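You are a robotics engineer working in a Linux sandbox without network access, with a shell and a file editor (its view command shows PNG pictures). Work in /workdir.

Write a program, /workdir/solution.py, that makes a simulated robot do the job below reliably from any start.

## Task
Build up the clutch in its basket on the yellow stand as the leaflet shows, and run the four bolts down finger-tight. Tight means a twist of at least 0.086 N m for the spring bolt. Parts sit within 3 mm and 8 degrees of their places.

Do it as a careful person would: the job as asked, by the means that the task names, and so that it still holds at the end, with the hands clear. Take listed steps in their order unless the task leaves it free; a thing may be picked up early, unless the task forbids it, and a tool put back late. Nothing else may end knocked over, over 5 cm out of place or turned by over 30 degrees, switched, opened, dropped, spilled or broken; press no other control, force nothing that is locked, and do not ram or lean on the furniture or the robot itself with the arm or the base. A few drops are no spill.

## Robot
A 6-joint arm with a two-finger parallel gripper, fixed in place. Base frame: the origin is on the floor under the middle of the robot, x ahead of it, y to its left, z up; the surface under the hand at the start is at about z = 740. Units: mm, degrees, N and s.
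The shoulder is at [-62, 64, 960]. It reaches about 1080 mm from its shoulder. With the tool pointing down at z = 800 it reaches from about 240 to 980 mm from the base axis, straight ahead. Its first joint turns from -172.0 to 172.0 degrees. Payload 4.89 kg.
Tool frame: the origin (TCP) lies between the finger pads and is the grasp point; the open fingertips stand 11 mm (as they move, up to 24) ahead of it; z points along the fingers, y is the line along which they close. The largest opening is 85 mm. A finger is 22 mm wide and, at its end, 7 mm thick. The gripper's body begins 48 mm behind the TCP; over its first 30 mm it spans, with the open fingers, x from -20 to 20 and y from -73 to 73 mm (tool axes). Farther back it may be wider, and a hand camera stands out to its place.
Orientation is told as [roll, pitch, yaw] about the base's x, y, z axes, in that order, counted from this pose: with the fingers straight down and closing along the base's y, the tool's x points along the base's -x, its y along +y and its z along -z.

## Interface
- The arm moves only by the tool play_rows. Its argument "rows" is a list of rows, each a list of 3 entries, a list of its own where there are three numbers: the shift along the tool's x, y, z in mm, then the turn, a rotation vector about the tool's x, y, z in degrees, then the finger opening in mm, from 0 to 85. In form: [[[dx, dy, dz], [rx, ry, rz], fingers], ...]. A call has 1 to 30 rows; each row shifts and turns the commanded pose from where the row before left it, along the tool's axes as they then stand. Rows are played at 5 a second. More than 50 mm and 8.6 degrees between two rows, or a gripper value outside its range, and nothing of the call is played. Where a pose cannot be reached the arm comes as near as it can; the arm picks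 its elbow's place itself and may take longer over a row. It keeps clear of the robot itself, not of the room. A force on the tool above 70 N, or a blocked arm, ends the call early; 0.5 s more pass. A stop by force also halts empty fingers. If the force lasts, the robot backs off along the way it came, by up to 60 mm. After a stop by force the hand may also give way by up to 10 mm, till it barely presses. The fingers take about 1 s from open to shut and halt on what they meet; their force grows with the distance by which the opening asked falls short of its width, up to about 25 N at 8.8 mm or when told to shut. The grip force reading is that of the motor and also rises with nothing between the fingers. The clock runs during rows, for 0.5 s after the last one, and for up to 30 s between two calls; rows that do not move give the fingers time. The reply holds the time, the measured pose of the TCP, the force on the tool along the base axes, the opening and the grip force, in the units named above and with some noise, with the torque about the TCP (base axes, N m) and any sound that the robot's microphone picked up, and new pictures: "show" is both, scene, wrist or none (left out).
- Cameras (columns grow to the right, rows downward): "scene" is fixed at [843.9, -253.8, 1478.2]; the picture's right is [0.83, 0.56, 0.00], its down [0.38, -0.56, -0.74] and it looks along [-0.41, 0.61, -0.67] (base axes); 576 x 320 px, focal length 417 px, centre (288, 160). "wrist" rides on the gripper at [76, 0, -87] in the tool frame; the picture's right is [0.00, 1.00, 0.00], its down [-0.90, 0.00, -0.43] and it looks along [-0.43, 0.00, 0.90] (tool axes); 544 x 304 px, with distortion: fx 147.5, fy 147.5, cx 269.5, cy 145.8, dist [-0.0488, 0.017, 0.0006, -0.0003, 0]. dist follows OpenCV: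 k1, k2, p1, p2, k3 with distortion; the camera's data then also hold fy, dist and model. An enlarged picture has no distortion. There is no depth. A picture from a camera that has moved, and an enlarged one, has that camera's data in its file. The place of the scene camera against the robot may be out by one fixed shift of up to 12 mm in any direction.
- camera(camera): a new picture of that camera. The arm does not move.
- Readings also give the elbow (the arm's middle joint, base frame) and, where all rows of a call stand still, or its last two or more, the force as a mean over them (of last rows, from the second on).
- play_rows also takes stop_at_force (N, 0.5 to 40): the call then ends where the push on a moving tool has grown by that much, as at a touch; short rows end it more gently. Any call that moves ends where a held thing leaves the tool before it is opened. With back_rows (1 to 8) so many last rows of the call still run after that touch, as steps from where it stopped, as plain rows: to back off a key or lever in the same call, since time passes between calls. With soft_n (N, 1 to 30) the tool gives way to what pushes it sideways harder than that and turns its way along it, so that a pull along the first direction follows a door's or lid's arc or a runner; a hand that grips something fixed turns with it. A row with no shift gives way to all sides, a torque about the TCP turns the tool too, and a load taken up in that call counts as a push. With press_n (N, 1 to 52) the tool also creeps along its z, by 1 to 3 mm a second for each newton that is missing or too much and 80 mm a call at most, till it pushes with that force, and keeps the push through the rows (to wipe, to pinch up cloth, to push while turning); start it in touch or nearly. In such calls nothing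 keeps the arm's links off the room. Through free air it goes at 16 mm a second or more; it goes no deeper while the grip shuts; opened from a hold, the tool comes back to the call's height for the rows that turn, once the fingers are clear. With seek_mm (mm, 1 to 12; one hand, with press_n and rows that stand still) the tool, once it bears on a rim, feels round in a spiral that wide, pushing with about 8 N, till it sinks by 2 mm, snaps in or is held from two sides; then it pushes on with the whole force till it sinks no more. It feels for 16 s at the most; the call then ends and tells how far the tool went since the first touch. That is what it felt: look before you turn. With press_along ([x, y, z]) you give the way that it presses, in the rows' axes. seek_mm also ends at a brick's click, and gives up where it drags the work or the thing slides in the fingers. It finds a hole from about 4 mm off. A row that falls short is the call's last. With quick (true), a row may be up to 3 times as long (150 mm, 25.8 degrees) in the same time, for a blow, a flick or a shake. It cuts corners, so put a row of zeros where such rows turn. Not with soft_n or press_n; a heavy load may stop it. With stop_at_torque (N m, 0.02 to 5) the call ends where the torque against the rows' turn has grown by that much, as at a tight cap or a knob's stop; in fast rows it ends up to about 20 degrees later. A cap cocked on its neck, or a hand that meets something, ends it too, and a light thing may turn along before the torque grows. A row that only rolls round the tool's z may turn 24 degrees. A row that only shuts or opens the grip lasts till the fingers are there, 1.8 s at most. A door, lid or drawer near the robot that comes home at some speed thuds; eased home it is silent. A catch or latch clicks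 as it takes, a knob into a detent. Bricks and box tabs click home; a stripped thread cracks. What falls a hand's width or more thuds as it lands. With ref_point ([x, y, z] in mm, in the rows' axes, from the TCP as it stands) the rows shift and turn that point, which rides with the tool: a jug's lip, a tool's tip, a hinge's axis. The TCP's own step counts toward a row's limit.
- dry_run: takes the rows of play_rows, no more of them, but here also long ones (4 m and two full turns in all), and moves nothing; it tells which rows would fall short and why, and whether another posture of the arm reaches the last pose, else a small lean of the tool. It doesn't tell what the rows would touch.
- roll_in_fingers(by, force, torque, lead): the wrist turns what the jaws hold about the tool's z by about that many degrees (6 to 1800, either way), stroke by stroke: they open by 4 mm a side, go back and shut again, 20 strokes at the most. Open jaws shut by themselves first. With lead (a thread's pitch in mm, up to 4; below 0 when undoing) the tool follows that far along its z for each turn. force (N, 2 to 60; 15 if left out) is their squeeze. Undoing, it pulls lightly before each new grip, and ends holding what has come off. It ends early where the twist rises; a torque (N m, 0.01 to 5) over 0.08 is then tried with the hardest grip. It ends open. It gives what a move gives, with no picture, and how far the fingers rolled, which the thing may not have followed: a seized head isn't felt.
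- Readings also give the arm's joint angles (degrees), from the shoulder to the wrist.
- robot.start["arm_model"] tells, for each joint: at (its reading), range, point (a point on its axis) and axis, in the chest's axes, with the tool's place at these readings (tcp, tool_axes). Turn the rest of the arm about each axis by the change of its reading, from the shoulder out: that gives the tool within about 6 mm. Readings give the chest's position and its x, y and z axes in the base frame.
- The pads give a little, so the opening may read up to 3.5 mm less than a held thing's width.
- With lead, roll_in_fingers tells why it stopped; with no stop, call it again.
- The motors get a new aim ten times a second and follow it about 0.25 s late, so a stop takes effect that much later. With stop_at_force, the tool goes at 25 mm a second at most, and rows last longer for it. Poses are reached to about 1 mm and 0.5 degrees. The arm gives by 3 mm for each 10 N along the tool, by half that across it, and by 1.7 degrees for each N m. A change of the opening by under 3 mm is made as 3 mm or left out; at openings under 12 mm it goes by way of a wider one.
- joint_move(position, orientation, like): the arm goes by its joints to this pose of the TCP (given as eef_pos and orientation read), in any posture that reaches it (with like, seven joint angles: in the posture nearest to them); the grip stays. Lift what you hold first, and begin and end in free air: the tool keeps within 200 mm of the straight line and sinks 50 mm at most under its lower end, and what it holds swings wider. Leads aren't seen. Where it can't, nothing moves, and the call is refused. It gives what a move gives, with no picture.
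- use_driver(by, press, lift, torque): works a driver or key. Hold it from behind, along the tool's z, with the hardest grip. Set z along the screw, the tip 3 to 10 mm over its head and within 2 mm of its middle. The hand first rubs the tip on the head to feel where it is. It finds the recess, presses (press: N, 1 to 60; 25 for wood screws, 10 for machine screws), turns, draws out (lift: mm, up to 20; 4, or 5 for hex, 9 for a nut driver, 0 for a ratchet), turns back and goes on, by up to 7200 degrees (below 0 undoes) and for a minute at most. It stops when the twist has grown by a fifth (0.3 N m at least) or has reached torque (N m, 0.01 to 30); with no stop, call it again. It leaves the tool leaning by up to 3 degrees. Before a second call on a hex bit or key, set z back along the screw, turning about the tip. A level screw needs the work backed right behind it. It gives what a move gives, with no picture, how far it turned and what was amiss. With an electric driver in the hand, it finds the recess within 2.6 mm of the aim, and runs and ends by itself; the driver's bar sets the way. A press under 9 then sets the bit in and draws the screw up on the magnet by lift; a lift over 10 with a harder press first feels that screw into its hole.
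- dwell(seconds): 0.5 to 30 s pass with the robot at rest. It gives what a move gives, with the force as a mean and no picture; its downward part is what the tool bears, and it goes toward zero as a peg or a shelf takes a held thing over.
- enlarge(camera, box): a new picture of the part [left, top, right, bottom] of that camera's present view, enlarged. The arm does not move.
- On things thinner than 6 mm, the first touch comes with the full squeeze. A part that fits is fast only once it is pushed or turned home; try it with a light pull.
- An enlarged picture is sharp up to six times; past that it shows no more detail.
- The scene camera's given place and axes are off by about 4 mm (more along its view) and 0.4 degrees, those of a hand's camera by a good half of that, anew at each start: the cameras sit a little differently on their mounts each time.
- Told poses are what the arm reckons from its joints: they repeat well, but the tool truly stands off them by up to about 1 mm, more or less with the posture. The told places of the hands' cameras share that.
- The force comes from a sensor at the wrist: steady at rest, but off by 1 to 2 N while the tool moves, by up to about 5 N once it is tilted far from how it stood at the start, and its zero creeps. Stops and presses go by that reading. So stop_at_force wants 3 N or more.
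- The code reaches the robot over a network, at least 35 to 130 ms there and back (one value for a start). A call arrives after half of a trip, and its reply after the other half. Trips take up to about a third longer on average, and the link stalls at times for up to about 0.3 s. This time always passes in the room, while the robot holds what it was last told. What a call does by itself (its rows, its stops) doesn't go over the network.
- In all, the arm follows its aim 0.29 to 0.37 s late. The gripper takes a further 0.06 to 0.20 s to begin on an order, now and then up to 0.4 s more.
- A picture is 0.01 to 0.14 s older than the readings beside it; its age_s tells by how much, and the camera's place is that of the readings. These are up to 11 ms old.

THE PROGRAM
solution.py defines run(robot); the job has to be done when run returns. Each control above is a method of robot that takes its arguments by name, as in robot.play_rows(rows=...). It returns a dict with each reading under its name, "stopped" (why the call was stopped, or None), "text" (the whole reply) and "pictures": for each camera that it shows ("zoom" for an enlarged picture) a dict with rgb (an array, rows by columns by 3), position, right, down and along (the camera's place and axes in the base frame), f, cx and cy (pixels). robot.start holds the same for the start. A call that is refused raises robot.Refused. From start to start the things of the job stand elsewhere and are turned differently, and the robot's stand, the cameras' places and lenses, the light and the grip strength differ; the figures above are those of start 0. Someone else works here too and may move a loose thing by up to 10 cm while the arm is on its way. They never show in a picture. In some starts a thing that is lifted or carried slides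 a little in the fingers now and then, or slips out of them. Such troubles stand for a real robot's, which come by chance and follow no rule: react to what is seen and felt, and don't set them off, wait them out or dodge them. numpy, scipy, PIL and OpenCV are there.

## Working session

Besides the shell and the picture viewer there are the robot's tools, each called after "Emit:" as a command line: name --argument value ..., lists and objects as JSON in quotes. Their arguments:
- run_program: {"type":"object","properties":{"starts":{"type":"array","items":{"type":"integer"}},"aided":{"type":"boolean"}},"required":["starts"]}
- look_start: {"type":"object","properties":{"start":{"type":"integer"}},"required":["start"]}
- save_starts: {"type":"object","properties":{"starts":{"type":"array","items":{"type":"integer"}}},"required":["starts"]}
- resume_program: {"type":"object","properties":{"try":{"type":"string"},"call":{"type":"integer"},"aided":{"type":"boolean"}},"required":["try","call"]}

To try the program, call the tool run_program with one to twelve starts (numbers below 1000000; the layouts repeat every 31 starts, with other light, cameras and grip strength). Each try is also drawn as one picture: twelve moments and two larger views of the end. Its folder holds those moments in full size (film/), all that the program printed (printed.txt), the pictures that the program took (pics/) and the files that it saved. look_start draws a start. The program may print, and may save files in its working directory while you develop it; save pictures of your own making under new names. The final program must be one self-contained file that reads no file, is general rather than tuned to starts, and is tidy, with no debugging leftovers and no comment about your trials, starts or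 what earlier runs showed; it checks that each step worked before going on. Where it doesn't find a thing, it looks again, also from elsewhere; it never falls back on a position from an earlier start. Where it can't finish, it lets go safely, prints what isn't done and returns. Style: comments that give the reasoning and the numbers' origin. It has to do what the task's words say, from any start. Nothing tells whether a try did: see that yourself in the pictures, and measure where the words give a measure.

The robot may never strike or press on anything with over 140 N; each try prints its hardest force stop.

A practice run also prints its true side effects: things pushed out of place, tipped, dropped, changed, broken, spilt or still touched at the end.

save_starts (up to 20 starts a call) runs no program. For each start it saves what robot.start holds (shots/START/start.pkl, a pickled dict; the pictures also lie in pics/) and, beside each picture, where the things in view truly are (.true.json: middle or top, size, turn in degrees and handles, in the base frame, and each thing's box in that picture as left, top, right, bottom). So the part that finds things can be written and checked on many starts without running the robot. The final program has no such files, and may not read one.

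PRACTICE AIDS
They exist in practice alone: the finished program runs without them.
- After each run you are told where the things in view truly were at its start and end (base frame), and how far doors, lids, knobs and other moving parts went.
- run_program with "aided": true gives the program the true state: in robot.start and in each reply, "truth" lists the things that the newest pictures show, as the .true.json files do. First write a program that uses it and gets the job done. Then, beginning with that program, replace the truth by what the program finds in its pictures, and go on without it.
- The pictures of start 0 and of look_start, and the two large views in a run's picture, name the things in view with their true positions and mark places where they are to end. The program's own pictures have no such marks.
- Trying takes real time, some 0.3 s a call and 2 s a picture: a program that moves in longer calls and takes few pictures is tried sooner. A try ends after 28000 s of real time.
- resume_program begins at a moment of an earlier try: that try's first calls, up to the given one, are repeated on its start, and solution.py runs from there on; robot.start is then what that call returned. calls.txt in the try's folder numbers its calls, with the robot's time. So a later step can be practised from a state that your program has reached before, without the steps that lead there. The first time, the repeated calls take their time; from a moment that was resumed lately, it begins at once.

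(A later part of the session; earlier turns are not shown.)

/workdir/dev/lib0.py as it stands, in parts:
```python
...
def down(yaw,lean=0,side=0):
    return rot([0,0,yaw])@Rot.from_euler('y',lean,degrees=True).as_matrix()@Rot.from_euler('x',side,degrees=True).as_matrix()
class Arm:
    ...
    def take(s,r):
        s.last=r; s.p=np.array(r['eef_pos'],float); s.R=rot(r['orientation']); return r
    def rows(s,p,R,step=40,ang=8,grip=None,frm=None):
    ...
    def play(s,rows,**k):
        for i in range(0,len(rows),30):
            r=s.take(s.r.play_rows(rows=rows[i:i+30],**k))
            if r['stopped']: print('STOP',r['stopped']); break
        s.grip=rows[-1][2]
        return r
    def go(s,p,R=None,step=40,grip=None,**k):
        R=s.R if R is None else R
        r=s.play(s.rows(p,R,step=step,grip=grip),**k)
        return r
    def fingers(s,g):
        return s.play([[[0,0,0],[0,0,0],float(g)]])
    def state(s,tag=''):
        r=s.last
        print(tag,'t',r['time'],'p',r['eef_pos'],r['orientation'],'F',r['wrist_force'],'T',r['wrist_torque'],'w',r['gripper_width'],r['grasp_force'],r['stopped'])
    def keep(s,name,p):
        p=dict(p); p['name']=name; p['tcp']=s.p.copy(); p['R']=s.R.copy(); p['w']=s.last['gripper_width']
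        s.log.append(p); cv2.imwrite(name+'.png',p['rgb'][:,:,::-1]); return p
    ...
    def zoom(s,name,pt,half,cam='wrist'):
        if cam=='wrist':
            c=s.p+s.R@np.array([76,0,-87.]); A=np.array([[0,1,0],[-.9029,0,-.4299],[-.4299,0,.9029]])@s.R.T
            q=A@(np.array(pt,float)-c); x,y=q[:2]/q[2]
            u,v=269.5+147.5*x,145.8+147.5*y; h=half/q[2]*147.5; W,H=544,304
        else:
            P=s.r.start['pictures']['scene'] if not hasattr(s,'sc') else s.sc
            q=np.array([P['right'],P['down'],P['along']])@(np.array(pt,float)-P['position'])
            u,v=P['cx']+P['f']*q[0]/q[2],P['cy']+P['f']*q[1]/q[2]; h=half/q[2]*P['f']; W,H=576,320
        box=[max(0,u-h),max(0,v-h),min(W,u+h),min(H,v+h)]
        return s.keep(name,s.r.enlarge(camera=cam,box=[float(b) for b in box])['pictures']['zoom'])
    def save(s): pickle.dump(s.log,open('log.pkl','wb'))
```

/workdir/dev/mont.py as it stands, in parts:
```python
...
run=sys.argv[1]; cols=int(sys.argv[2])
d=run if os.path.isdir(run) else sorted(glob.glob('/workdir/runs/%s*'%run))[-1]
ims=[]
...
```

View /tmp/a.png

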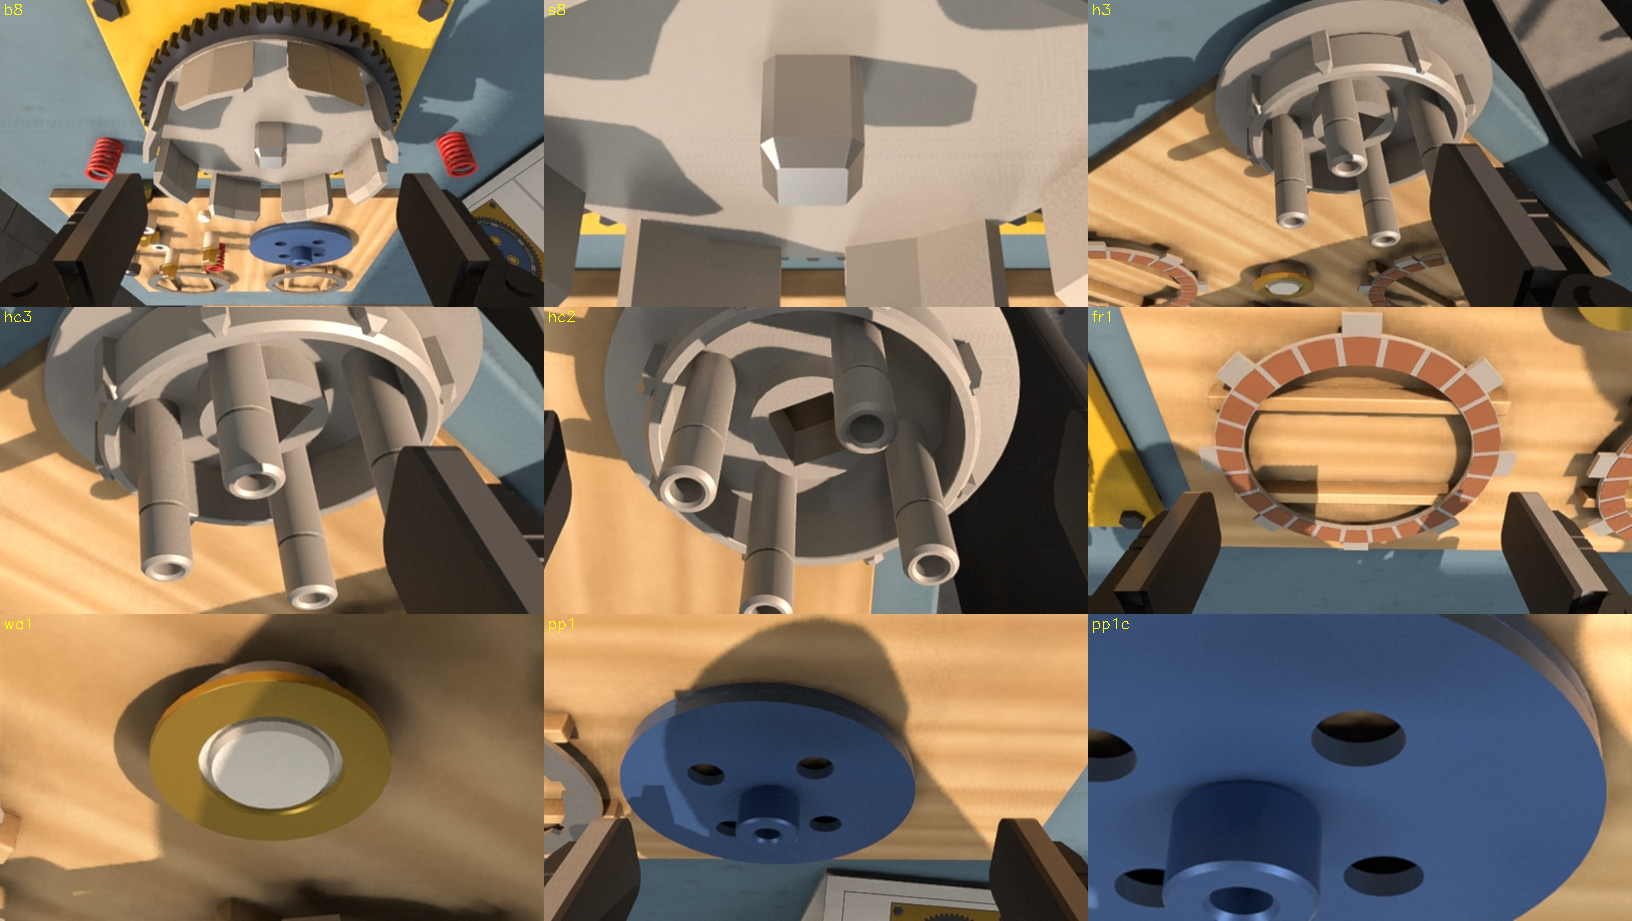

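View /tmp/b.png

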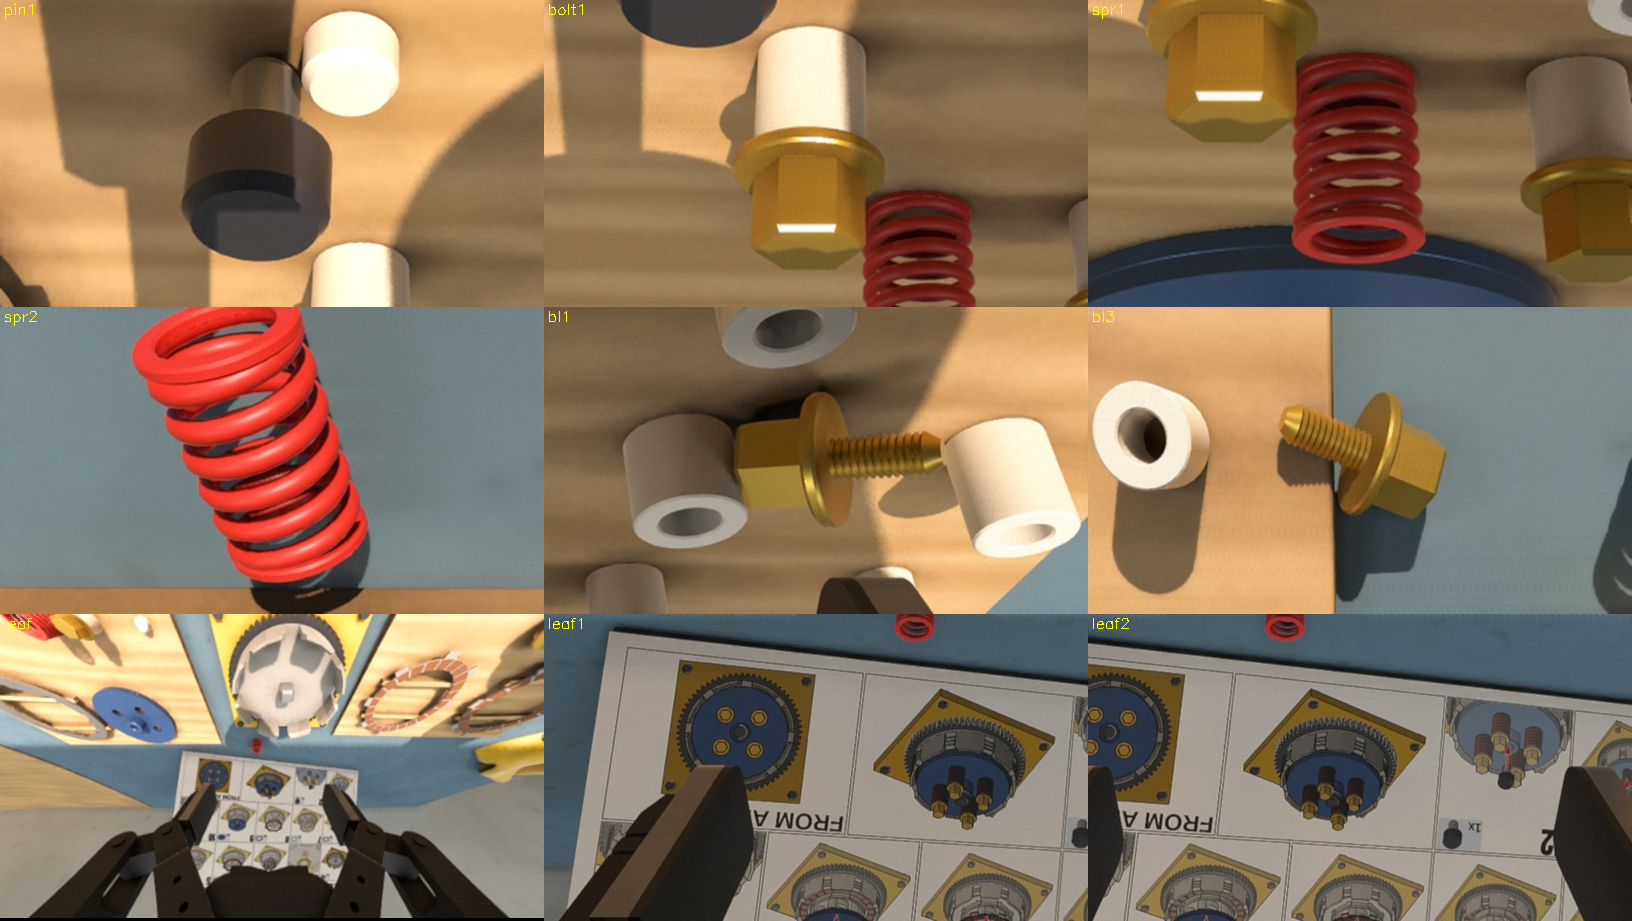

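```bash
cd /workdir; cat > dev/geo.py <<'EOF'
import numpy as np, cv2, pickle
from scipy.spatial.transform import Rotation as Rot
from scipy.optimize import least_squares
from scipy.ndimage import map_coordinates
def load(run):
    import glob
    d=sorted(glob.glob('/workdir/runs/%s*'%run))[-1]
    return {p['name']:p for p in pickle.load(open(d+'/log.pkl','rb'))}
def cam(p,cal):
    A=np.array([p['right'],p['down'],p['along']]); u,_,vt=np.linalg.svd(A); A=u@vt
    return p['position']+A.T@cal[:3], Rot.from_rotvec(cal[3:6],degrees=True).as_matrix()@A
def proj(p,cal,X):
    c,A=cam(p,cal); q=(np.asarray(X,float)-c)@A.T
    return q[...,:2]/q[...,2:]*p['f']+[p['cx'],p['cy']]
def hit(p,cal,uv,z):
    c,A=cam(p,cal); d=np.array([(uv[0]-p['cx'])/p['f'],(uv[1]-p['cy'])/p['f'],1])@A
    return c+d*(z-c[2])/d[2]
def rect(p,cal,c,half,res,yaw=0):
    n=int(2*half/res); t=(np.arange(n)+.5)*res-half
    X,Y=np.meshgrid(t,-t); a=np.radians(yaw)
    P=np.stack([c[0]+X*np.cos(a)-Y*np.sin(a),c[1]+X*np.sin(a)+Y*np.cos(a),np.full_like(X,c[2])],-1)
    uv=proj(p,cal,P).astype(np.float32)
    return cv2.remap(p['rgb'],uv[...,0],uv[...,1],cv2.INTER_CUBIC)
def circle(r,z,c=(0,0),n=60,a0=0,a1=360):
    a=np.radians(a0+(np.arange(n)+.5)/n*(a1-a0))
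    return np.c_[c[0]+r*np.cos(a),c[1]+r*np.sin(a),np.full(n,z),-np.sin(a),np.cos(a),np.zeros(n)]
def seg(a,b,n=6):
    a=np.array(a,float);b=np.array(b,float);t=((np.arange(n)+.5)/n)[:,None]
    return np.c_[a+(b-a)*t,np.tile((b-a)/np.linalg.norm(b-a),(n,1))]
def rz(d): return Rot.from_euler('z',d,degrees=True).as_matrix()
def turn(E,d):
    R=rz(d); return np.c_[E[:,:3]@R.T,E[:,3:]@R.T]
def rep(E,k,a0=0): return np.vstack([turn(E,a0+360*i/k) for i in range(k)])
def place(E,x,y,z,yaw):
    E=turn(E,yaw); E[:,:3]+=[x,y,z]; return E
def find(p,cal,E,rng,thr=3):
    if 'g' not in p: p['g']=cv2.GaussianBlur(p['rgb'].astype(np.float32),(0,0),0.8)
    uv=proj(p,cal,E[:,:3]); t=proj(p,cal,E[:,:3]+.01*E[:,3:])-uv; t/=np.linalg.norm(t,axis=1)[:,None]+1e-12
    n=np.c_[-t[:,1],t[:,0]]; s=np.arange(-rng-1,rng+1.01,.5)
    pr=0
    for o in (-1.5,0,1.5):
        Q=(uv[:,None]+s[None,:,None]*n[:,None]+o*t[:,None]).astype(np.float32)
        pr=pr+cv2.remap(p['g'],Q[...,0],Q[...,1],cv2.INTER_LINEAR,borderMode=cv2.BORDER_REPLICATE)/3
    g=np.linalg.norm(pr[:,2:]-pr[:,:-2],axis=2); s=s[1:-1]
    pk=(g[:,1:-1]>=g[:,:-2])&(g[:,1:-1]>g[:,2:])&(g[:,1:-1]>thr)
    sc=np.where(pk,np.sqrt(g[:,1:-1])*np.exp(-.5*(s[1:-1]/(rng*.6))**2),0); k=sc.argmax(1)+1; i=np.arange(len(k))
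    d=s[k]+.5*.5*(g[i,k-1]-g[i,k+1])/(g[i,k-1]-2*g[i,k]+g[i,k+1]-1e-9)
    H,W=p['rgb'].shape[:2]
    ok=(sc.max(1)>0)&(uv[:,0]>3)&(uv[:,0]<W-4)&(uv[:,1]>3)&(uv[:,1]<H-4)
    return uv+d[:,None]*n,n,ok
def bundle(P,free,items,rngs=(8,5,3,2,2),fs=.4):
    """items: list of (pic, fn(P)->E); P dict with cal0..5"""
    P=dict(P); calof=lambda P: np.array([P['c%d'%i] for i in range(6)])
    for rng in rngs:
        M=[find(p,calof(P),f(P),rng) for p,f in items]
        def res(x):
            Q=dict(P); Q.update(zip(free,x)); c=calof(Q)
            return np.concatenate([(((proj(p,c,f(Q)[:,:3])-m[0])*m[1]).sum(1))[m[2]] for (p,f),m in zip(items,M)])
        r=least_squares(res,[P[k] for k in free],loss='cauchy',f_scale=max(fs,rng/6),x_scale='jac'); P.update(zip(free,r.x))
    e=res(r.x); print('n',len(e),'med',np.median(abs(e)).round(3),'inl',(abs(e)<1).mean().round(2),{k:round(float(P[k]),2) for k in free})
    return P
def draw(p,cal,E,s=2):
    im=cv2.resize(p['rgb'][:,:,::-1],None,fx=s,fy=s,interpolation=cv2.INTER_CUBIC)
    for u,v in proj(p,cal,E[:,:3]):
        if abs(u)<5e3 and abs(v)<5e3: cv2.circle(im,(int((u+.5)*s),int((v+.5)*s)),1,(0,255,0),-1)
    return im
def grid(ims,cols,path='/tmp/a.png'):
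    H=max(i.shape[0] for i in ims); W=max(i.shape[1] for i in ims); rows=(len(ims)+cols-1)//cols
    o=np.zeros((rows*H,cols*W,3),np.uint8)
    for k,i in enumerate(ims): o[k//cols*H:k//cols*H+i.shape[0],k%cols*W:k%cols*W+i.shape[1]]=i
    cv2.imwrite(path,o)
def ticks(im,half,res,step=5):
    im=im[:,:,::-1].copy(); n=im.shape[0]
    for t in np.arange(-(half//step)*step,half+.1,step):
        k=int(round((t+half)/res-.5)); 
        cv2.line(im,(k,n//2-3),(k,n//2+3),(0,255,0),1); cv2.line(im,(n//2-3,k),(n//2+3,k),(0,255,0),1)
    return im
EOF
cat > dev/m1.py <<'EOF'
from geo import *
L=load('005'); z=np.zeros(6)
# shaft top: bright square, rough triangulation by hand of its middle
grid([draw(L['s%d'%k],z,place(rep(seg([5.5,-5,0],[5.5,5,0]),4),420,370,781,0),1) for k in range(10)],4)
EOF
cd dev; python3 m1.py
```

```text
(no output)
```

View /tmp/a.png

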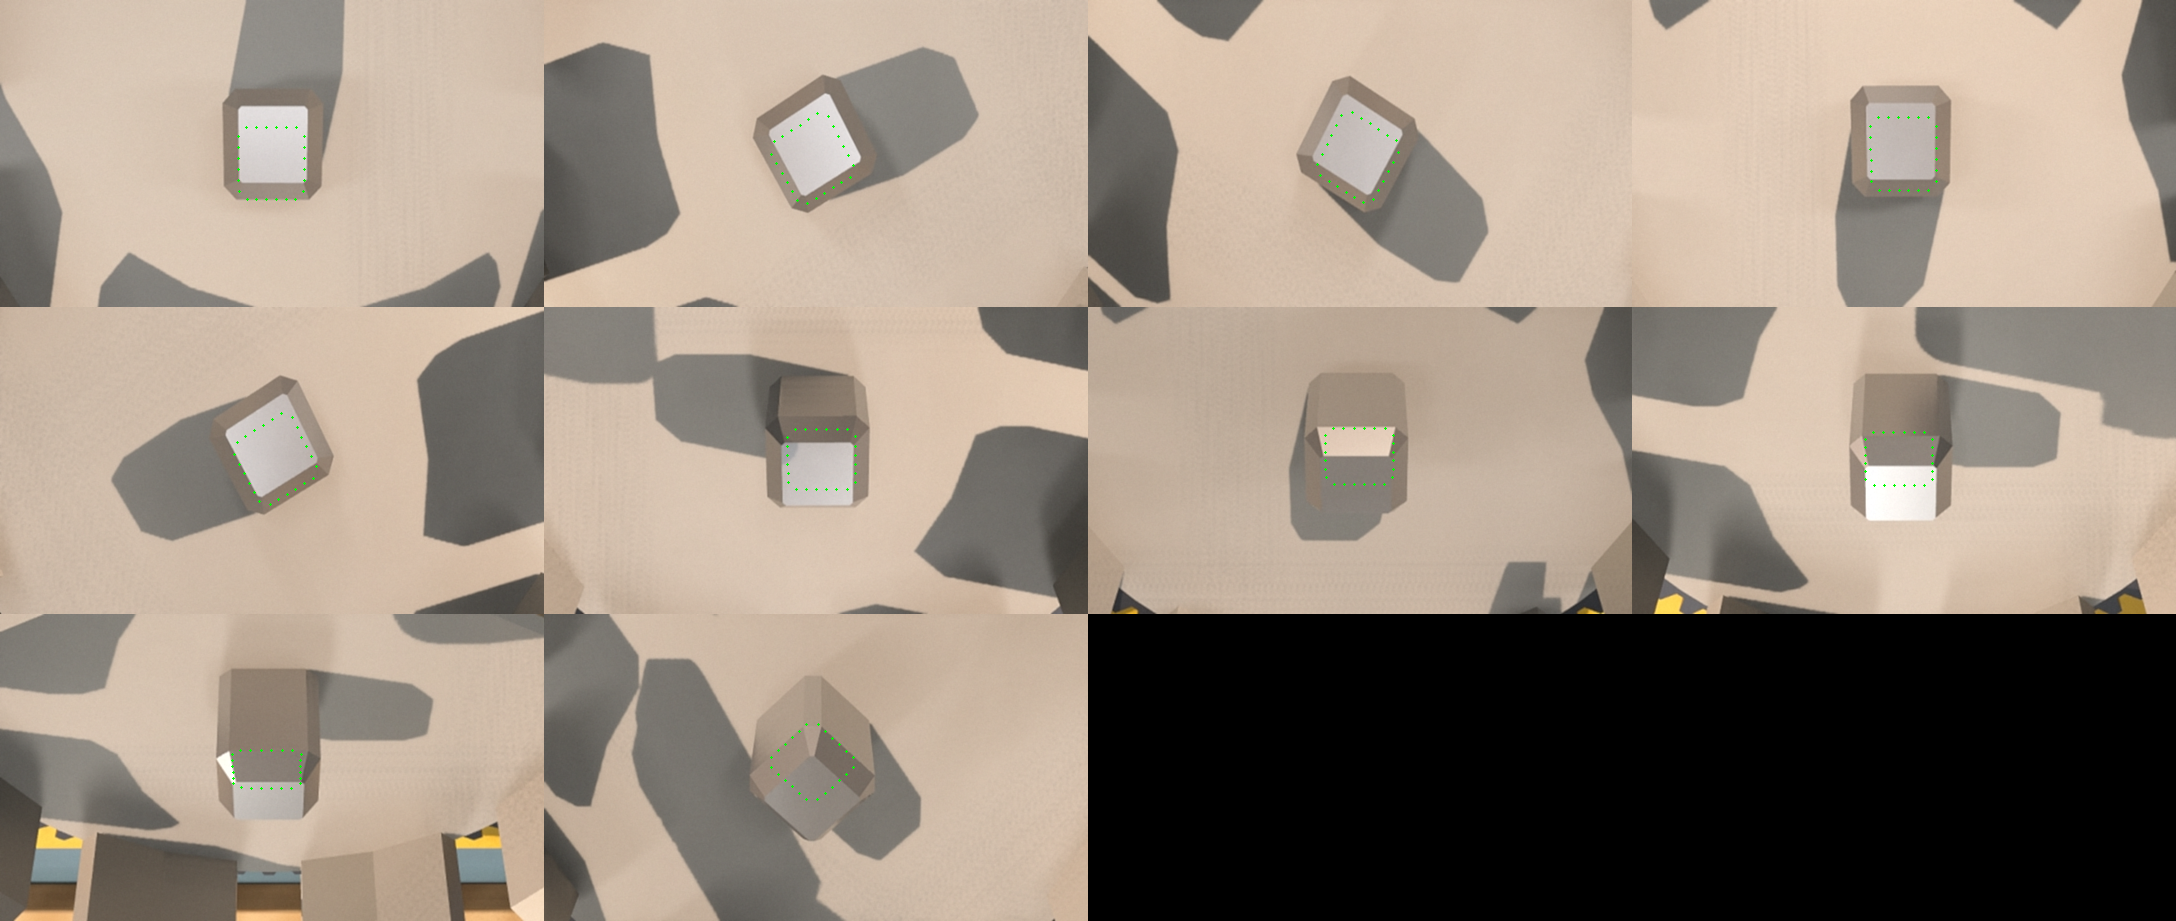

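```bash
cd /workdir/dev; cat > m1.py <<'EOF'
from geo import *
L=load('005')
C=[(273,144),(815-544,144),(1358-1088,144),(1901-1632,141),(272,444-307),(818-544,474-307),(1357-1088,485-307),(1901-1632,493-307),(268,801-614),(811-544,798-614)]
def res(x): return np.r_[np.concatenate([proj(L['s%d'%k],x[:6],x[6:])-C[k] for k in range(10)]),x[:3]/2,x[3:6]/.2]
r=least_squares(res,[0,0,0,0,0,0,420,370,790]); print(r.x.round(2),r.fun.round(1))
P={'c%d'%i:r.x[i] for i in range(6)}; P.update(x=r.x[6],y=r.x[7],yaw=0,zt=r.x[8],ht=5.5,hs=8,zs=r.x[8]-5,zf=764,sh=75,zy=748,bz=752,br=62)
top=lambda P: place(rep(seg([P['ht'],-4,P['zt']],[P['ht'],4,P['zt']],8),4),P['x'],P['y'],0,P['yaw'])
cal=['c%d'%i for i in range(6)]
P=bundle(P,cal[:5]+['x','y','zt','ht','yaw'],[(L['s%d'%k],top) for k in range(10)],(4,3,2))
st=lambda P: place(rep(seg([P['sh'],-70,P['zy']],[P['sh'],70,P['zy']],20),4),P['x'],P['y'],0,P['yaw'])
P=bundle(P,['sh','zy'],[(L['b%d'%k],st) for k in range(10)],(8,4,3,2))
P=bundle(P,cal+['x','y','zt','ht','yaw','sh','zy'],[(L['s%d'%k],top) for k in range(10)]+[(L['b%d'%k],st) for k in range(10)],(3,2,2))
c=np.array([P[k] for k in cal])
for k in range(10):
    print(k,end=' '); bundle(P,['x','y'],[(L['s%d'%k],top)],(3,2))
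pickle.dump(P,open('P0.pkl','wb'))
grid([ticks(rect(L['b%d'%k],c,[P['x'],P['y'],z],80,.2),80,.2) for k,z in ((2,792),(0,764))],2)
grid([draw(L[n],c,np.vstack([top(P),st(P)]),1) for n in ('b8','b9','b5','s8')],2,'/tmp/b.png')
EOF
python3 m1.py
```

```text
[ 1.0000e-02 -3.1000e-01  4.8400e+00  1.5000e-01 -2.0000e-02  1.0000e-02
  4.2028e+02  3.7045e+02  7.8652e+02] [-0.5  0.4 -0.1  0.1  0.7  0.8  0.1 -0.6 -0.1 -0.6 -0.2  0.4 -0.5 -0.7
 -0.3 -1.4  0.3  1.   0.6  0.6  0.  -0.2  2.4  0.8 -0.1  0.1]
n 296 med 0.207 inl 0.85 {'c0': 0.06, 'c1': -0.92, 'c2': 4.86, 'c3': 0.3, 'c4': -0.04, 'x': 420.32, 'y': 370.51, 'zt': 786.1, 'ht': 5.43, 'yaw': 0.01}
n 538 med 0.347 inl 0.82 {'sh': 74.59, 'zy': 751.81}
n 841 med 0.236 inl 0.85 {'c0': -0.19, 'c1': -0.88, 'c2': 4.88, 'c3': 0.29, 'c4': -0.13, 'c5': -0.02, 'x': 420.31, 'y': 370.48, 'zt': 786.12, 'ht': 5.43, 'yaw': -0.01, 'sh': 74.55, 'zy': 751.91}
0 n 32 med 0.031 inl 1.0 {'x': 420.42, 'y': 370.51}
1 n 32 med 0.039 inl 1.0 {'x': 420.31, 'y': 370.48}
2 n 32 med 0.056 inl 1.0 {'x': 420.31, 'y': 370.33}
3 n 32 med 0.112 inl 1.0 {'x': 420.26, 'y': 370.5}
4 n 32 med 0.071 inl 1.0 {'x': 420.1, 'y': 370.57}
5 n 32 med 0.116 inl 1.0 {'x': 420.37, 'y': 370.47}
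6 n 15 med 0.034 inl 1.0 {'x': 420.3, 'y': 370.59}
7 n 32 med 0.264 inl 1.0 {'x': 420.72, 'y': 370.46}
8 n 32 med 0.197 inl 1.0 {'x': 420.29, 'y': 370.5}
9 n 29 med 0.076 inl 1.0 {'x': 420.31, 'y': 370.48}
```

View /tmp/a.png

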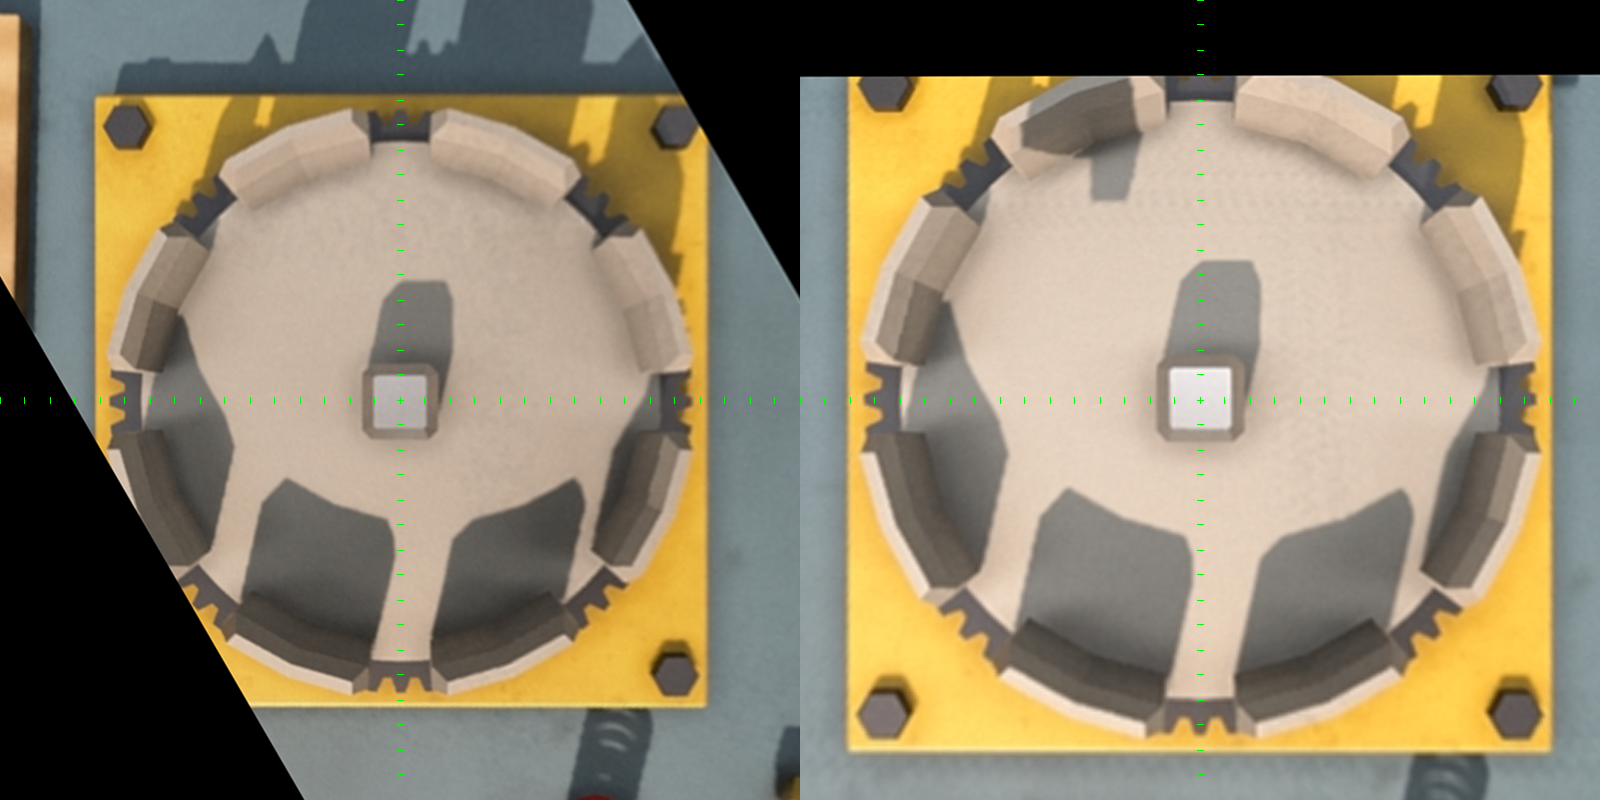

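```bash
cd /workdir/dev; cat > m2.py <<'EOF'
from geo import *
L=load('005'); P=pickle.load(open('P0.pkl','rb')); c=np.array([P['c%d'%i] for i in range(6)])
grid([ticks(rect(L[n],c,p,h,h/270),h,h/270) for n,p,h in (('h0',[281,186,796],60),('h0',[281,186,769],60),('fr0',[249,392,760],60),('st0',[757,265,759],60),('pp0',[645,426,757],60),('sm0',[630,265,765],60))],3)
EOF
python3 m2.py
```

```text
(no output)
```

View /tmp/a.png

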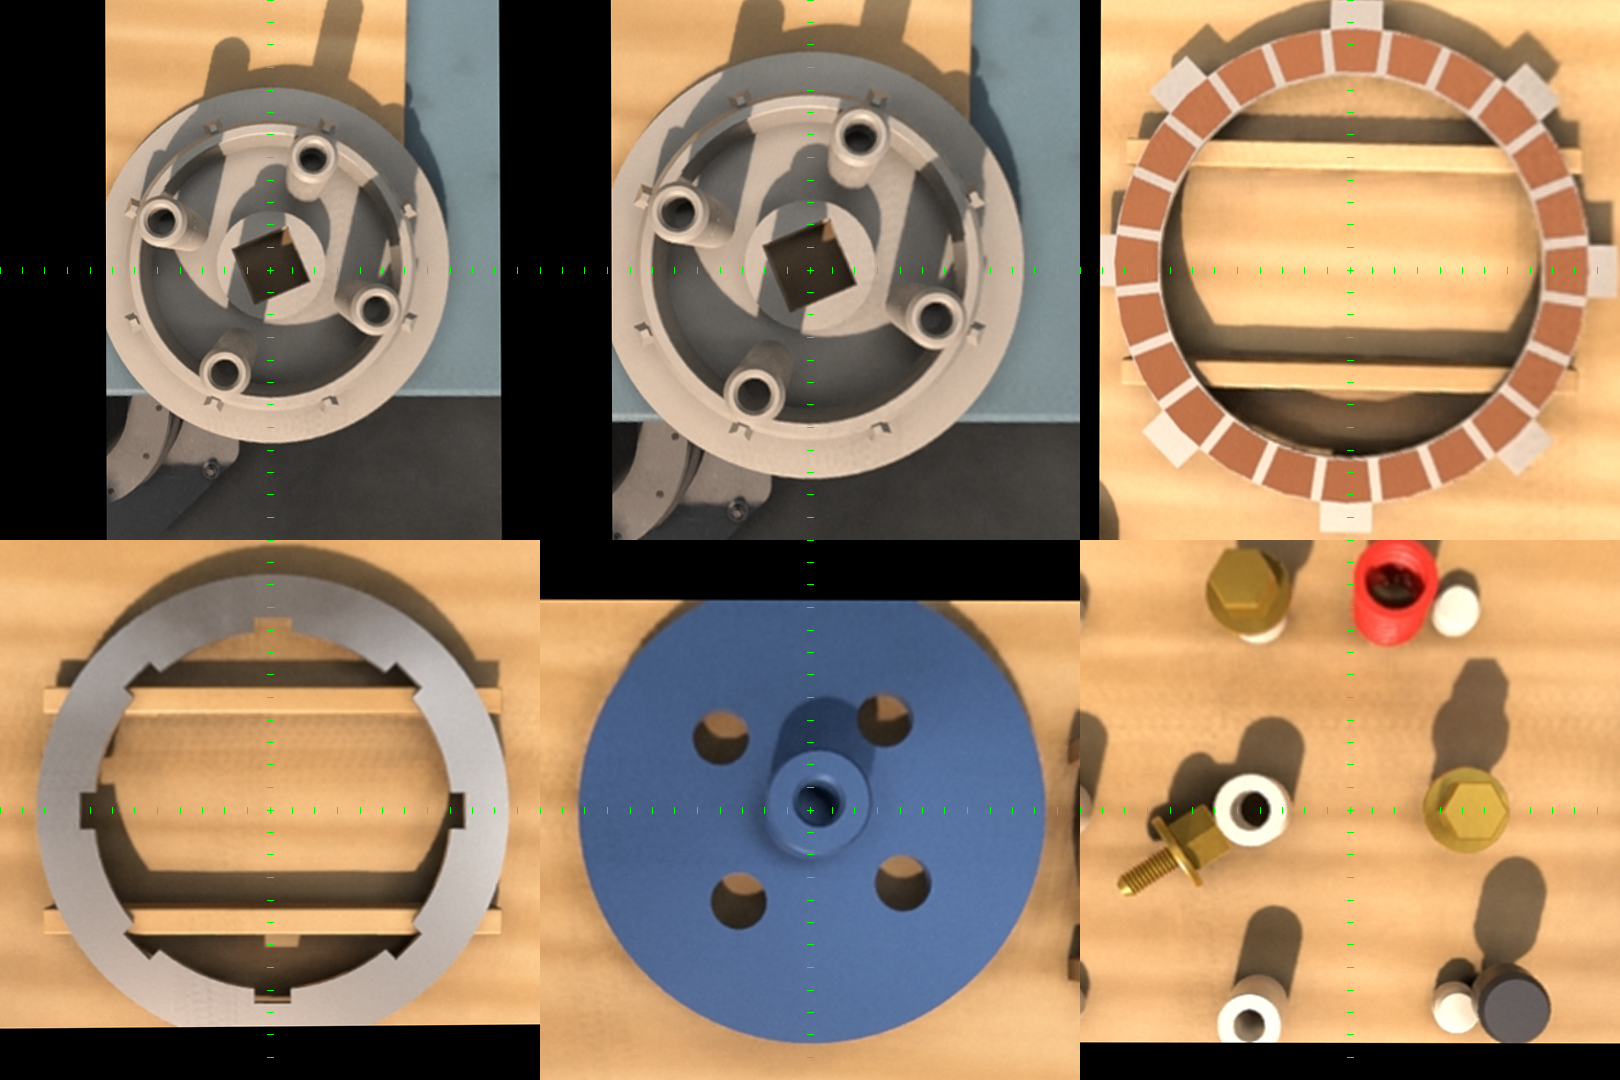

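```bash
cd /workdir/dev; cat > m3.py <<'EOF'
from geo import *
L=load('005'); P0=pickle.load(open('P0.pkl','rb')); c=np.array([P0['c%d'%i] for i in range(6)])
base={k:P0[k] for k in P0 if k[0]=='c'}
def pl(P,E): return place(E,P['x'],P['y'],0,P['yaw'])
ims=[]
# hub
P=dict(base,x=281.2,y=186.3,yaw=-67,rp=25.5,pi=3.2,po=4.4,zp=796,rf=52,zf=753,ri=35.5,zd=771,ro=37,zb=768,rb=14.5,sq=8.2)
posts=lambda P: rep(np.vstack([circle(P['pi'],P['zp'],(P['rp'],0),16),circle(P['po'],P['zp'],(P['rp'],0),16)]),4,45)
H=[L[n] for n in ('h0','h1','h2','h3','hc0','hc1','hc2','hc3')]
P=bundle(P,['x','y','yaw','rp','pi','po','zp'],[(p,lambda P:pl(P,posts(P))) for p in H],(5,3,2))
P=bundle(P,['rf','zf'],[(p,lambda P:pl(P,circle(P['rf'],P['zf']))) for p in H],(8,5,3,2))
P=bundle(P,['ri','zd'],[(p,lambda P:pl(P,circle(P['ri'],P['zd']))) for p in H],(8,5,3,2))
P=bundle(P,['ro'],[(p,lambda P:pl(P,circle(P['ro'],P['zd']))) for p in H],(3,2))
sq=lambda P: rep(seg([P['sq'],-7,P['zb']],[P['sq'],7,P['zb']]),4)
P=bundle(P,['sq','zb'],[(p,lambda P:pl(P,sq(P))) for p in H],(8,5,3,2))
P=bundle(P,['rb'],[(p,lambda P:pl(P,circle(P['rb'],P['zb'],n=30))) for p in H],(8,5,3,2))
E=pl(P,np.vstack([posts(P),circle(P['rf'],P['zf']),circle(P['ri'],P['zd']),circle(P['ro'],P['zd']),sq(P),circle(P['rb'],P['zb'],n=30)]))
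ims+=[draw(L[n],c,E,1.5) for n in ('hc1','hc3')]
# friction
P=dict(base,x=249.2,y=392.3,yaw=-1,z=760,ri=42.5,ro=52.5,rt=59.3,tw=5.8)
fr=lambda P: pl(P,np.vstack([circle(P['ri'],P['z']),rep(np.vstack([circle(P['ro'],P['z'],n=6,a0=9,a1=36),seg([P['rt'],-5,P['z']],[P['rt'],5,P['z']],4),seg([54,P['tw'],P['z']],[58,P['tw'],P['z']],3),seg([54,-P['tw'],P['z']],[58,-P['tw'],P['z']],3)]),8)]))
P=bundle(P,['x','y','yaw','z','ri','ro','rt','tw'],[(L[n],fr) for n in ('fr0','fr1')],(5,3,2))
ims+=[draw(L['fr1'],c,fr(P),1.5)]
P=dict(base,x=757.5,y=265.3,yaw=0,z=759,ri=39.2,ro=52,rt=42.6,tw=4)
st=lambda P: pl(P,np.vstack([circle(P['ro'],P['z']),rep(np.vstack([circle(P['ri'],P['z'],n=6,a0=9,a1=36),seg([P['rt'],-3,P['z']],[P['rt'],3,P['z']],4),seg([39.8,P['tw'],P['z']],[42,P['tw'],P['z']],2),seg([39.8,-P['tw'],P['z']],[42,-P['tw'],P['z']],2)]),8)]))
P=bundle(P,['x','y','yaw','ri','ro','rt','tw'],[(L[n],st) for n in ('st0',)],(5,3,2))
P=dict(base,x=173.2,y=319.3,yaw=0,z=759,ri=11.7,ro=19)
wa=lambda P: pl(P,np.vstack([circle(P['ro'],P['z']),circle(P['ri'],P['z'])]))
P=bundle(P,['x','y','z','ri','ro'],[(L[n],wa) for n in ('wa0','wa1')],(10,5,3,2))
ims+=[draw(L['wa1'],c,wa(P),1.5)]
P=dict(base,x=645.3,y=426,yaw=-84,z=757,rp=25.7,rh=6.2,ro=52,zb=771,rb=10,bi=5)
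pp=lambda P: pl(P,np.vstack([circle(P['ro'],P['z']),rep(circle(P['rh'],P['z'],(P['rp'],0),16),4,45)]))
pb=lambda P: pl(P,np.vstack([circle(P['rb'],P['zb'],n=24),circle(P['bi'],P['zb'],n=24)]))
P=bundle(P,['x','y','yaw','z','rp','rh','ro'],[(L[n],pp) for n in ('pp0','pp1','pp1c')],(8,5,3,2))
P=bundle(P,['zb','rb','bi'],[(L[n],pb) for n in ('pp0','pp1','pp1c')],(8,5,3,2))
ims+=[draw(L[n],c,np.vstack([pp(P),pb(P)]),1.5) for n in ('pp1','pp1c')]
grid(ims,2)
EOF
python3 m3.py
```

```text
n 768 med 0.827 inl 0.6 {'x': 280.83, 'y': 186.69, 'yaw': -67.34, 'rp': 25.53, 'pi': 3.12, 'po': 4.49, 'zp': 796.13}
n 296 med 0.852 inl 0.57 {'rf': 51.97, 'zf': 753.07}
n 379 med 0.759 inl 0.65 {'ri': 34.81, 'zd': 769.7}
n 333 med 1.022 inl 0.49 {'ro': 37.3}
n 129 med 0.694 inl 0.67 {'sq': 7.86, 'zb': 768.51}
n 143 med 0.776 inl 0.58 {'rb': 14.79}
n 363 med 0.382 inl 0.89 {'x': 249.56, 'y': 392.96, 'yaw': -1.23, 'z': 759.67, 'ri': 42.76, 'ro': 52.76, 'rt': 59.4, 'tw': 5.77}
n 164 med 0.131 inl 1.0 {'x': 757.59, 'y': 264.85, 'yaw': 0.01, 'ri': 39.73, 'ro': 52.46, 'rt': 42.77, 'tw': 4.06}
n 233 med 0.268 inl 0.82 {'x': 173.05, 'y': 319.7, 'z': 758.91, 'ri': 11.28, 'ro': 18.91}
n 295 med 0.269 inl 0.93 {'x': 645.21, 'y': 426.1, 'yaw': -83.74, 'z': 757.18, 'rp': 26.08, 'rh': 6.3, 'ro': 52.07}
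n 103 med 0.251 inl 0.92 {'zb': 771.17, 'rb': 10.22, 'bi': 5.42}
```

View /tmp/a.png

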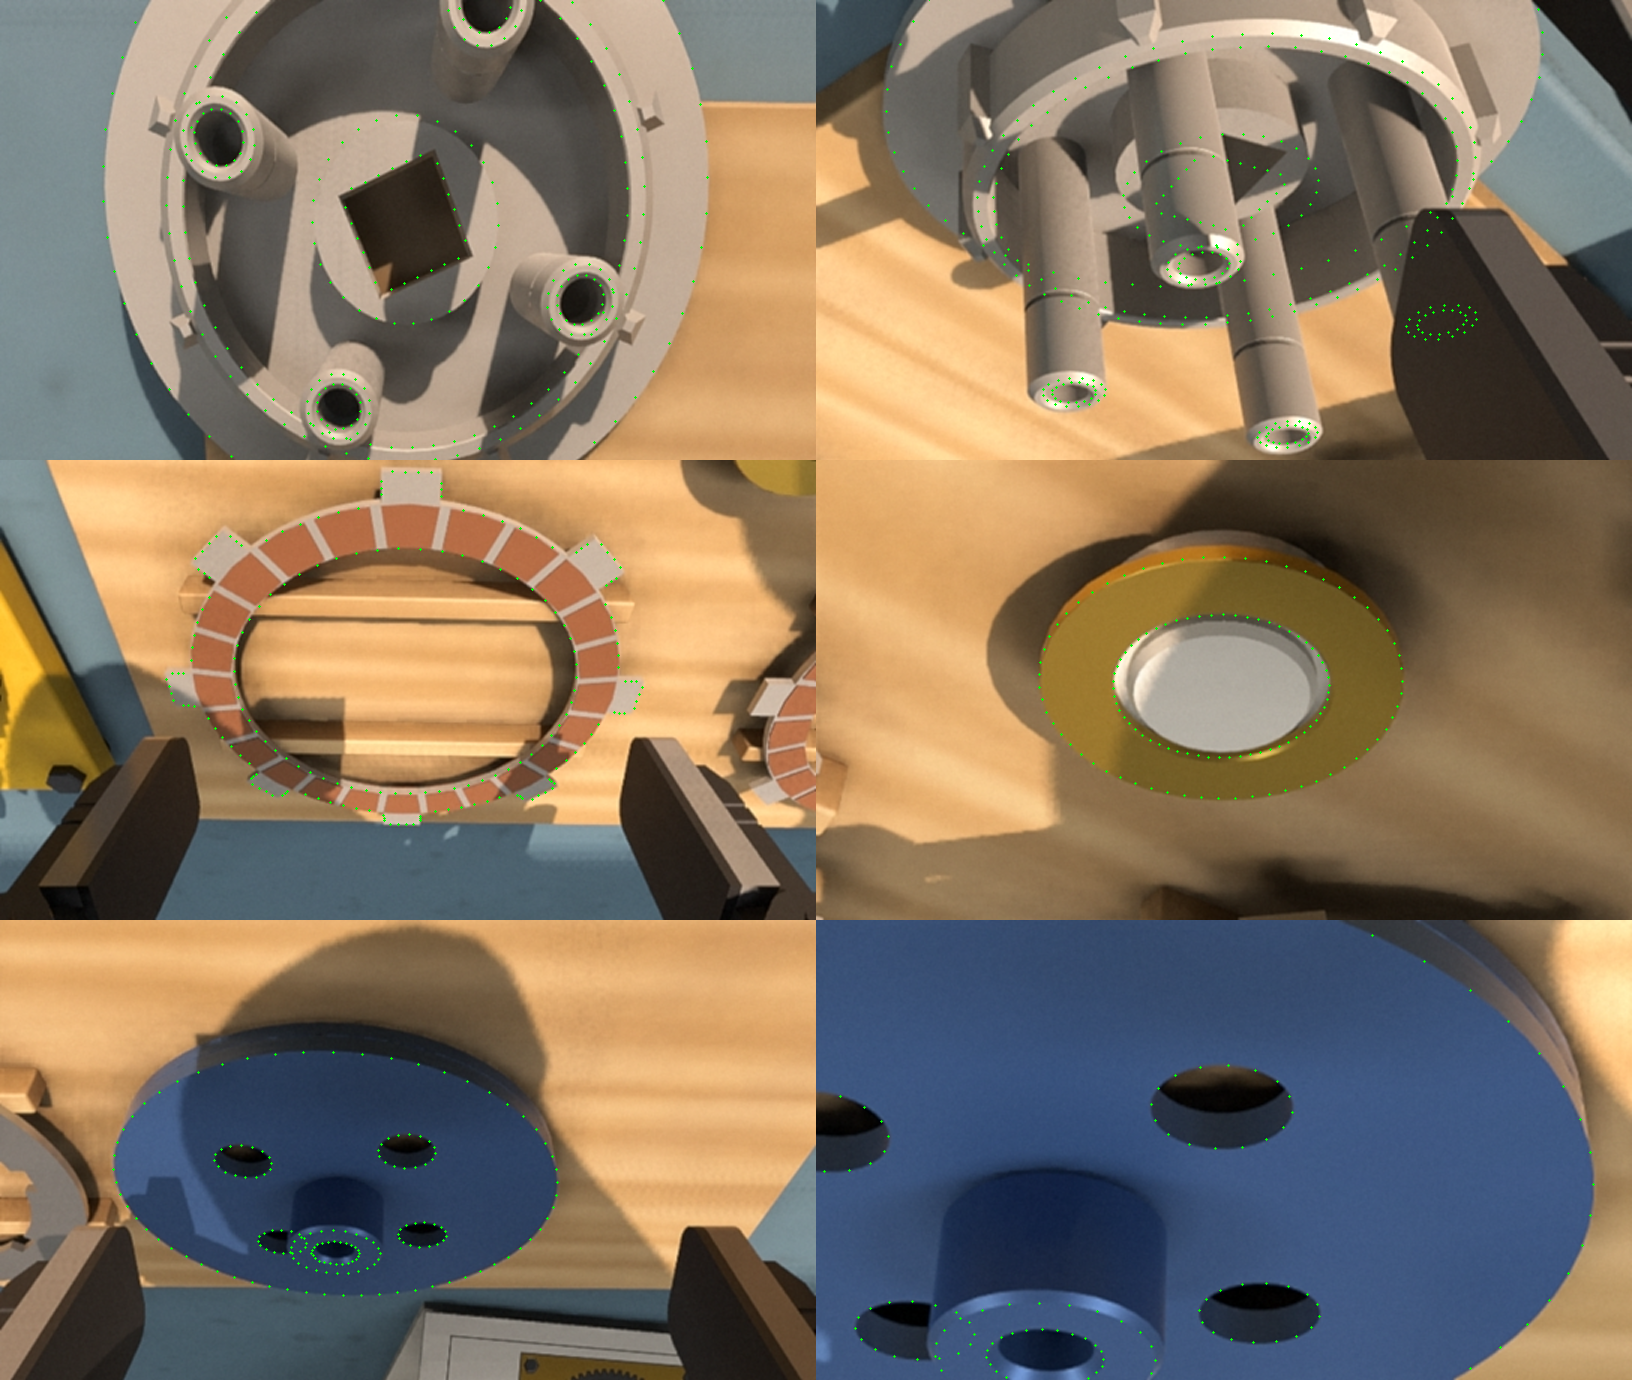

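```bash
cd /workdir; cat > dev/e3.py <<'EOF'
def run(robot):
    a=Arm(robot)
    Z=lambda:[[0,0,0],[0,0,0],a.grip]
    C=[a.p.copy(),a.R.copy()]
    def to(p,R,tag='',n=1,**k):
        r=a.play(a.rows(p,R,frm=(C[0],C[1]))+[Z()]*n,**k); C[0]=np.array(p,float); C[1]=R
        print(tag,'err',(a.p-p).round(1),Rot.from_matrix(a.R@R.T).as_rotvec(degrees=True).round(2),r['joint angles'])
    R=down(30); P=np.array([420,370,900.])
    to(P,R,'first',2)
    for k in range(3):
        to(P+[0,0,5],R,'up'); to(P,R,' back')
    for k in range(3):
        to(P+[5,0,0],R,'x'); to(P,R,' back')
    for k in range(1,16): to(P+[0.25*k,0,0],R,'creep %d'%k,0)
    for k in range(1,11): to(P+[3.75,0,-1.5*k],R,'down %d'%k,0)
    for k in range(1,9): to(P+[3.75,0,-15],down(30+.25*k),'yaw %d'%k,0)
    a.go([420,240,800],down(0))
    for g in (85,70,55,40,25,12,0):
        a.go([420,230,775],down(0),grip=g); a.fingers(g)
        r=a.play([[[0,0,5],[0,0,0],g]]*7,stop_at_force=4); a.state('touch %d'%g); print(r['text'] if g==85 else '')
        a.take(robot.dwell(seconds=.5)); a.state('  dwell')
        if g==25:
            for i in range(6): a.play([[[0,0,1],[0,0,0],g],Z(),Z()]); a.state('   +1')
    a.go([420,230,900],down(0))
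    for g in (0,12,25,60): a.fingers(g); a.keep('f%d'%g,robot.enlarge(camera='wrist',box=[210,150,330,218])['pictures']['zoom'])
    a.save()
EOF
cat dev/lib0.py dev/e3.py > solution.py; python3 - <<'EOF'
import json,collections
for s in range(20):
    T={}
    for c in ('scene','wrist'):
        for t in json.load(open(f'/workdir/shots/{s}/pics/000_{c}.true.json'))['things']:
            T[(t['name'],tuple(t['centre']))]=t
    print(s,' '.join('%s:%d@%d'%(t['name'].split()[1][:3],t['tilt'],t['centre'][2]) for k,t in sorted(T.items()) if t['name'] in('clutch spring','spring bolt','lifter pin') or t['tilt']))
EOF
```

```text
0 spr:0@752 spr:0@752 spr:0@761 spr:90@748 pin:0@760 bol:0@764 bol:0@764
1 spr:0@752 spr:0@752 spr:0@761 spr:90@748 pin:0@751 bol:109@759 bol:109@759
2 spr:0@752 spr:0@752 spr:0@752 spr:0@761 pin:0@760 bol:0@764 bol:0@764
3 spr:0@752 spr:90@748 spr:0@752 spr:0@761 pin:0@762 bol:109@759 bol:113@750
4 spr:0@752 spr:90@748 spr:0@761 spr:0@752 pin:0@760 bol:106@759 bol:109@759
5 spr:0@752 spr:0@752 spr:0@761 spr:90@748 pin:0@760 bol:0@764 bol:0@764
6 spr:0@752 spr:0@752 spr:0@761 spr:90@748 pin:0@760 bol:109@759 bol:111@750
7 spr:90@748 spr:0@752 spr:0@761 spr:0@752 pin:0@760 bol:109@759 bol:109@750
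8 spr:0@752 spr:0@752 spr:0@761 spr:90@748 pin:70@756 bol:109@759 bol:109@750
9 spr:0@752 spr:0@752 spr:90@748 spr:90@748 pin:70@756 bol:109@759 bol:63@748
10 hub:8@771 spr:0@752 spr:0@752 spr:90@748 spr:90@748 pin:0@760 bol:0@764 bol:105@759
11 spr:0@752 spr:90@748 spr:0@752 spr:90@748 pin:0@751 bol:109@759 bol:109@759
12 spr:0@752 spr:90@748 spr:90@748 spr:90@748 pin:0@760 bol:0@764 bol:0@764
13 spr:0@752 spr:0@761 spr:90@757 spr:0@761 pin:0@760 bol:109@759 bol:0@764
14 hub:9@771 spr:0@752 spr:0@752 spr:0@761 spr:90@748 pin:0@762 bol:109@759 bol:109@750
15 spr:0@761 spr:0@761 spr:0@761 spr:0@761 pin:0@751 bol:0@764 bol:112@751
16 spr:0@752 spr:0@752 spr:0@761 spr:90@748 pin:0@760 bol:110@759 bol:0@764
17 hub:9@771 spr:0@752 spr:0@752 spr:0@761 spr:90@748 pin:0@760 bol:0@764 bol:109@759
18 spr:0@752 spr:0@761 spr:0@761 spr:0@761 pin:70@756 bol:0@764 bol:111@751
19 spr:0@752 spr:0@752 spr:0@761 spr:0@761 pin:0@760 bol:0@764 bol:108@759
```

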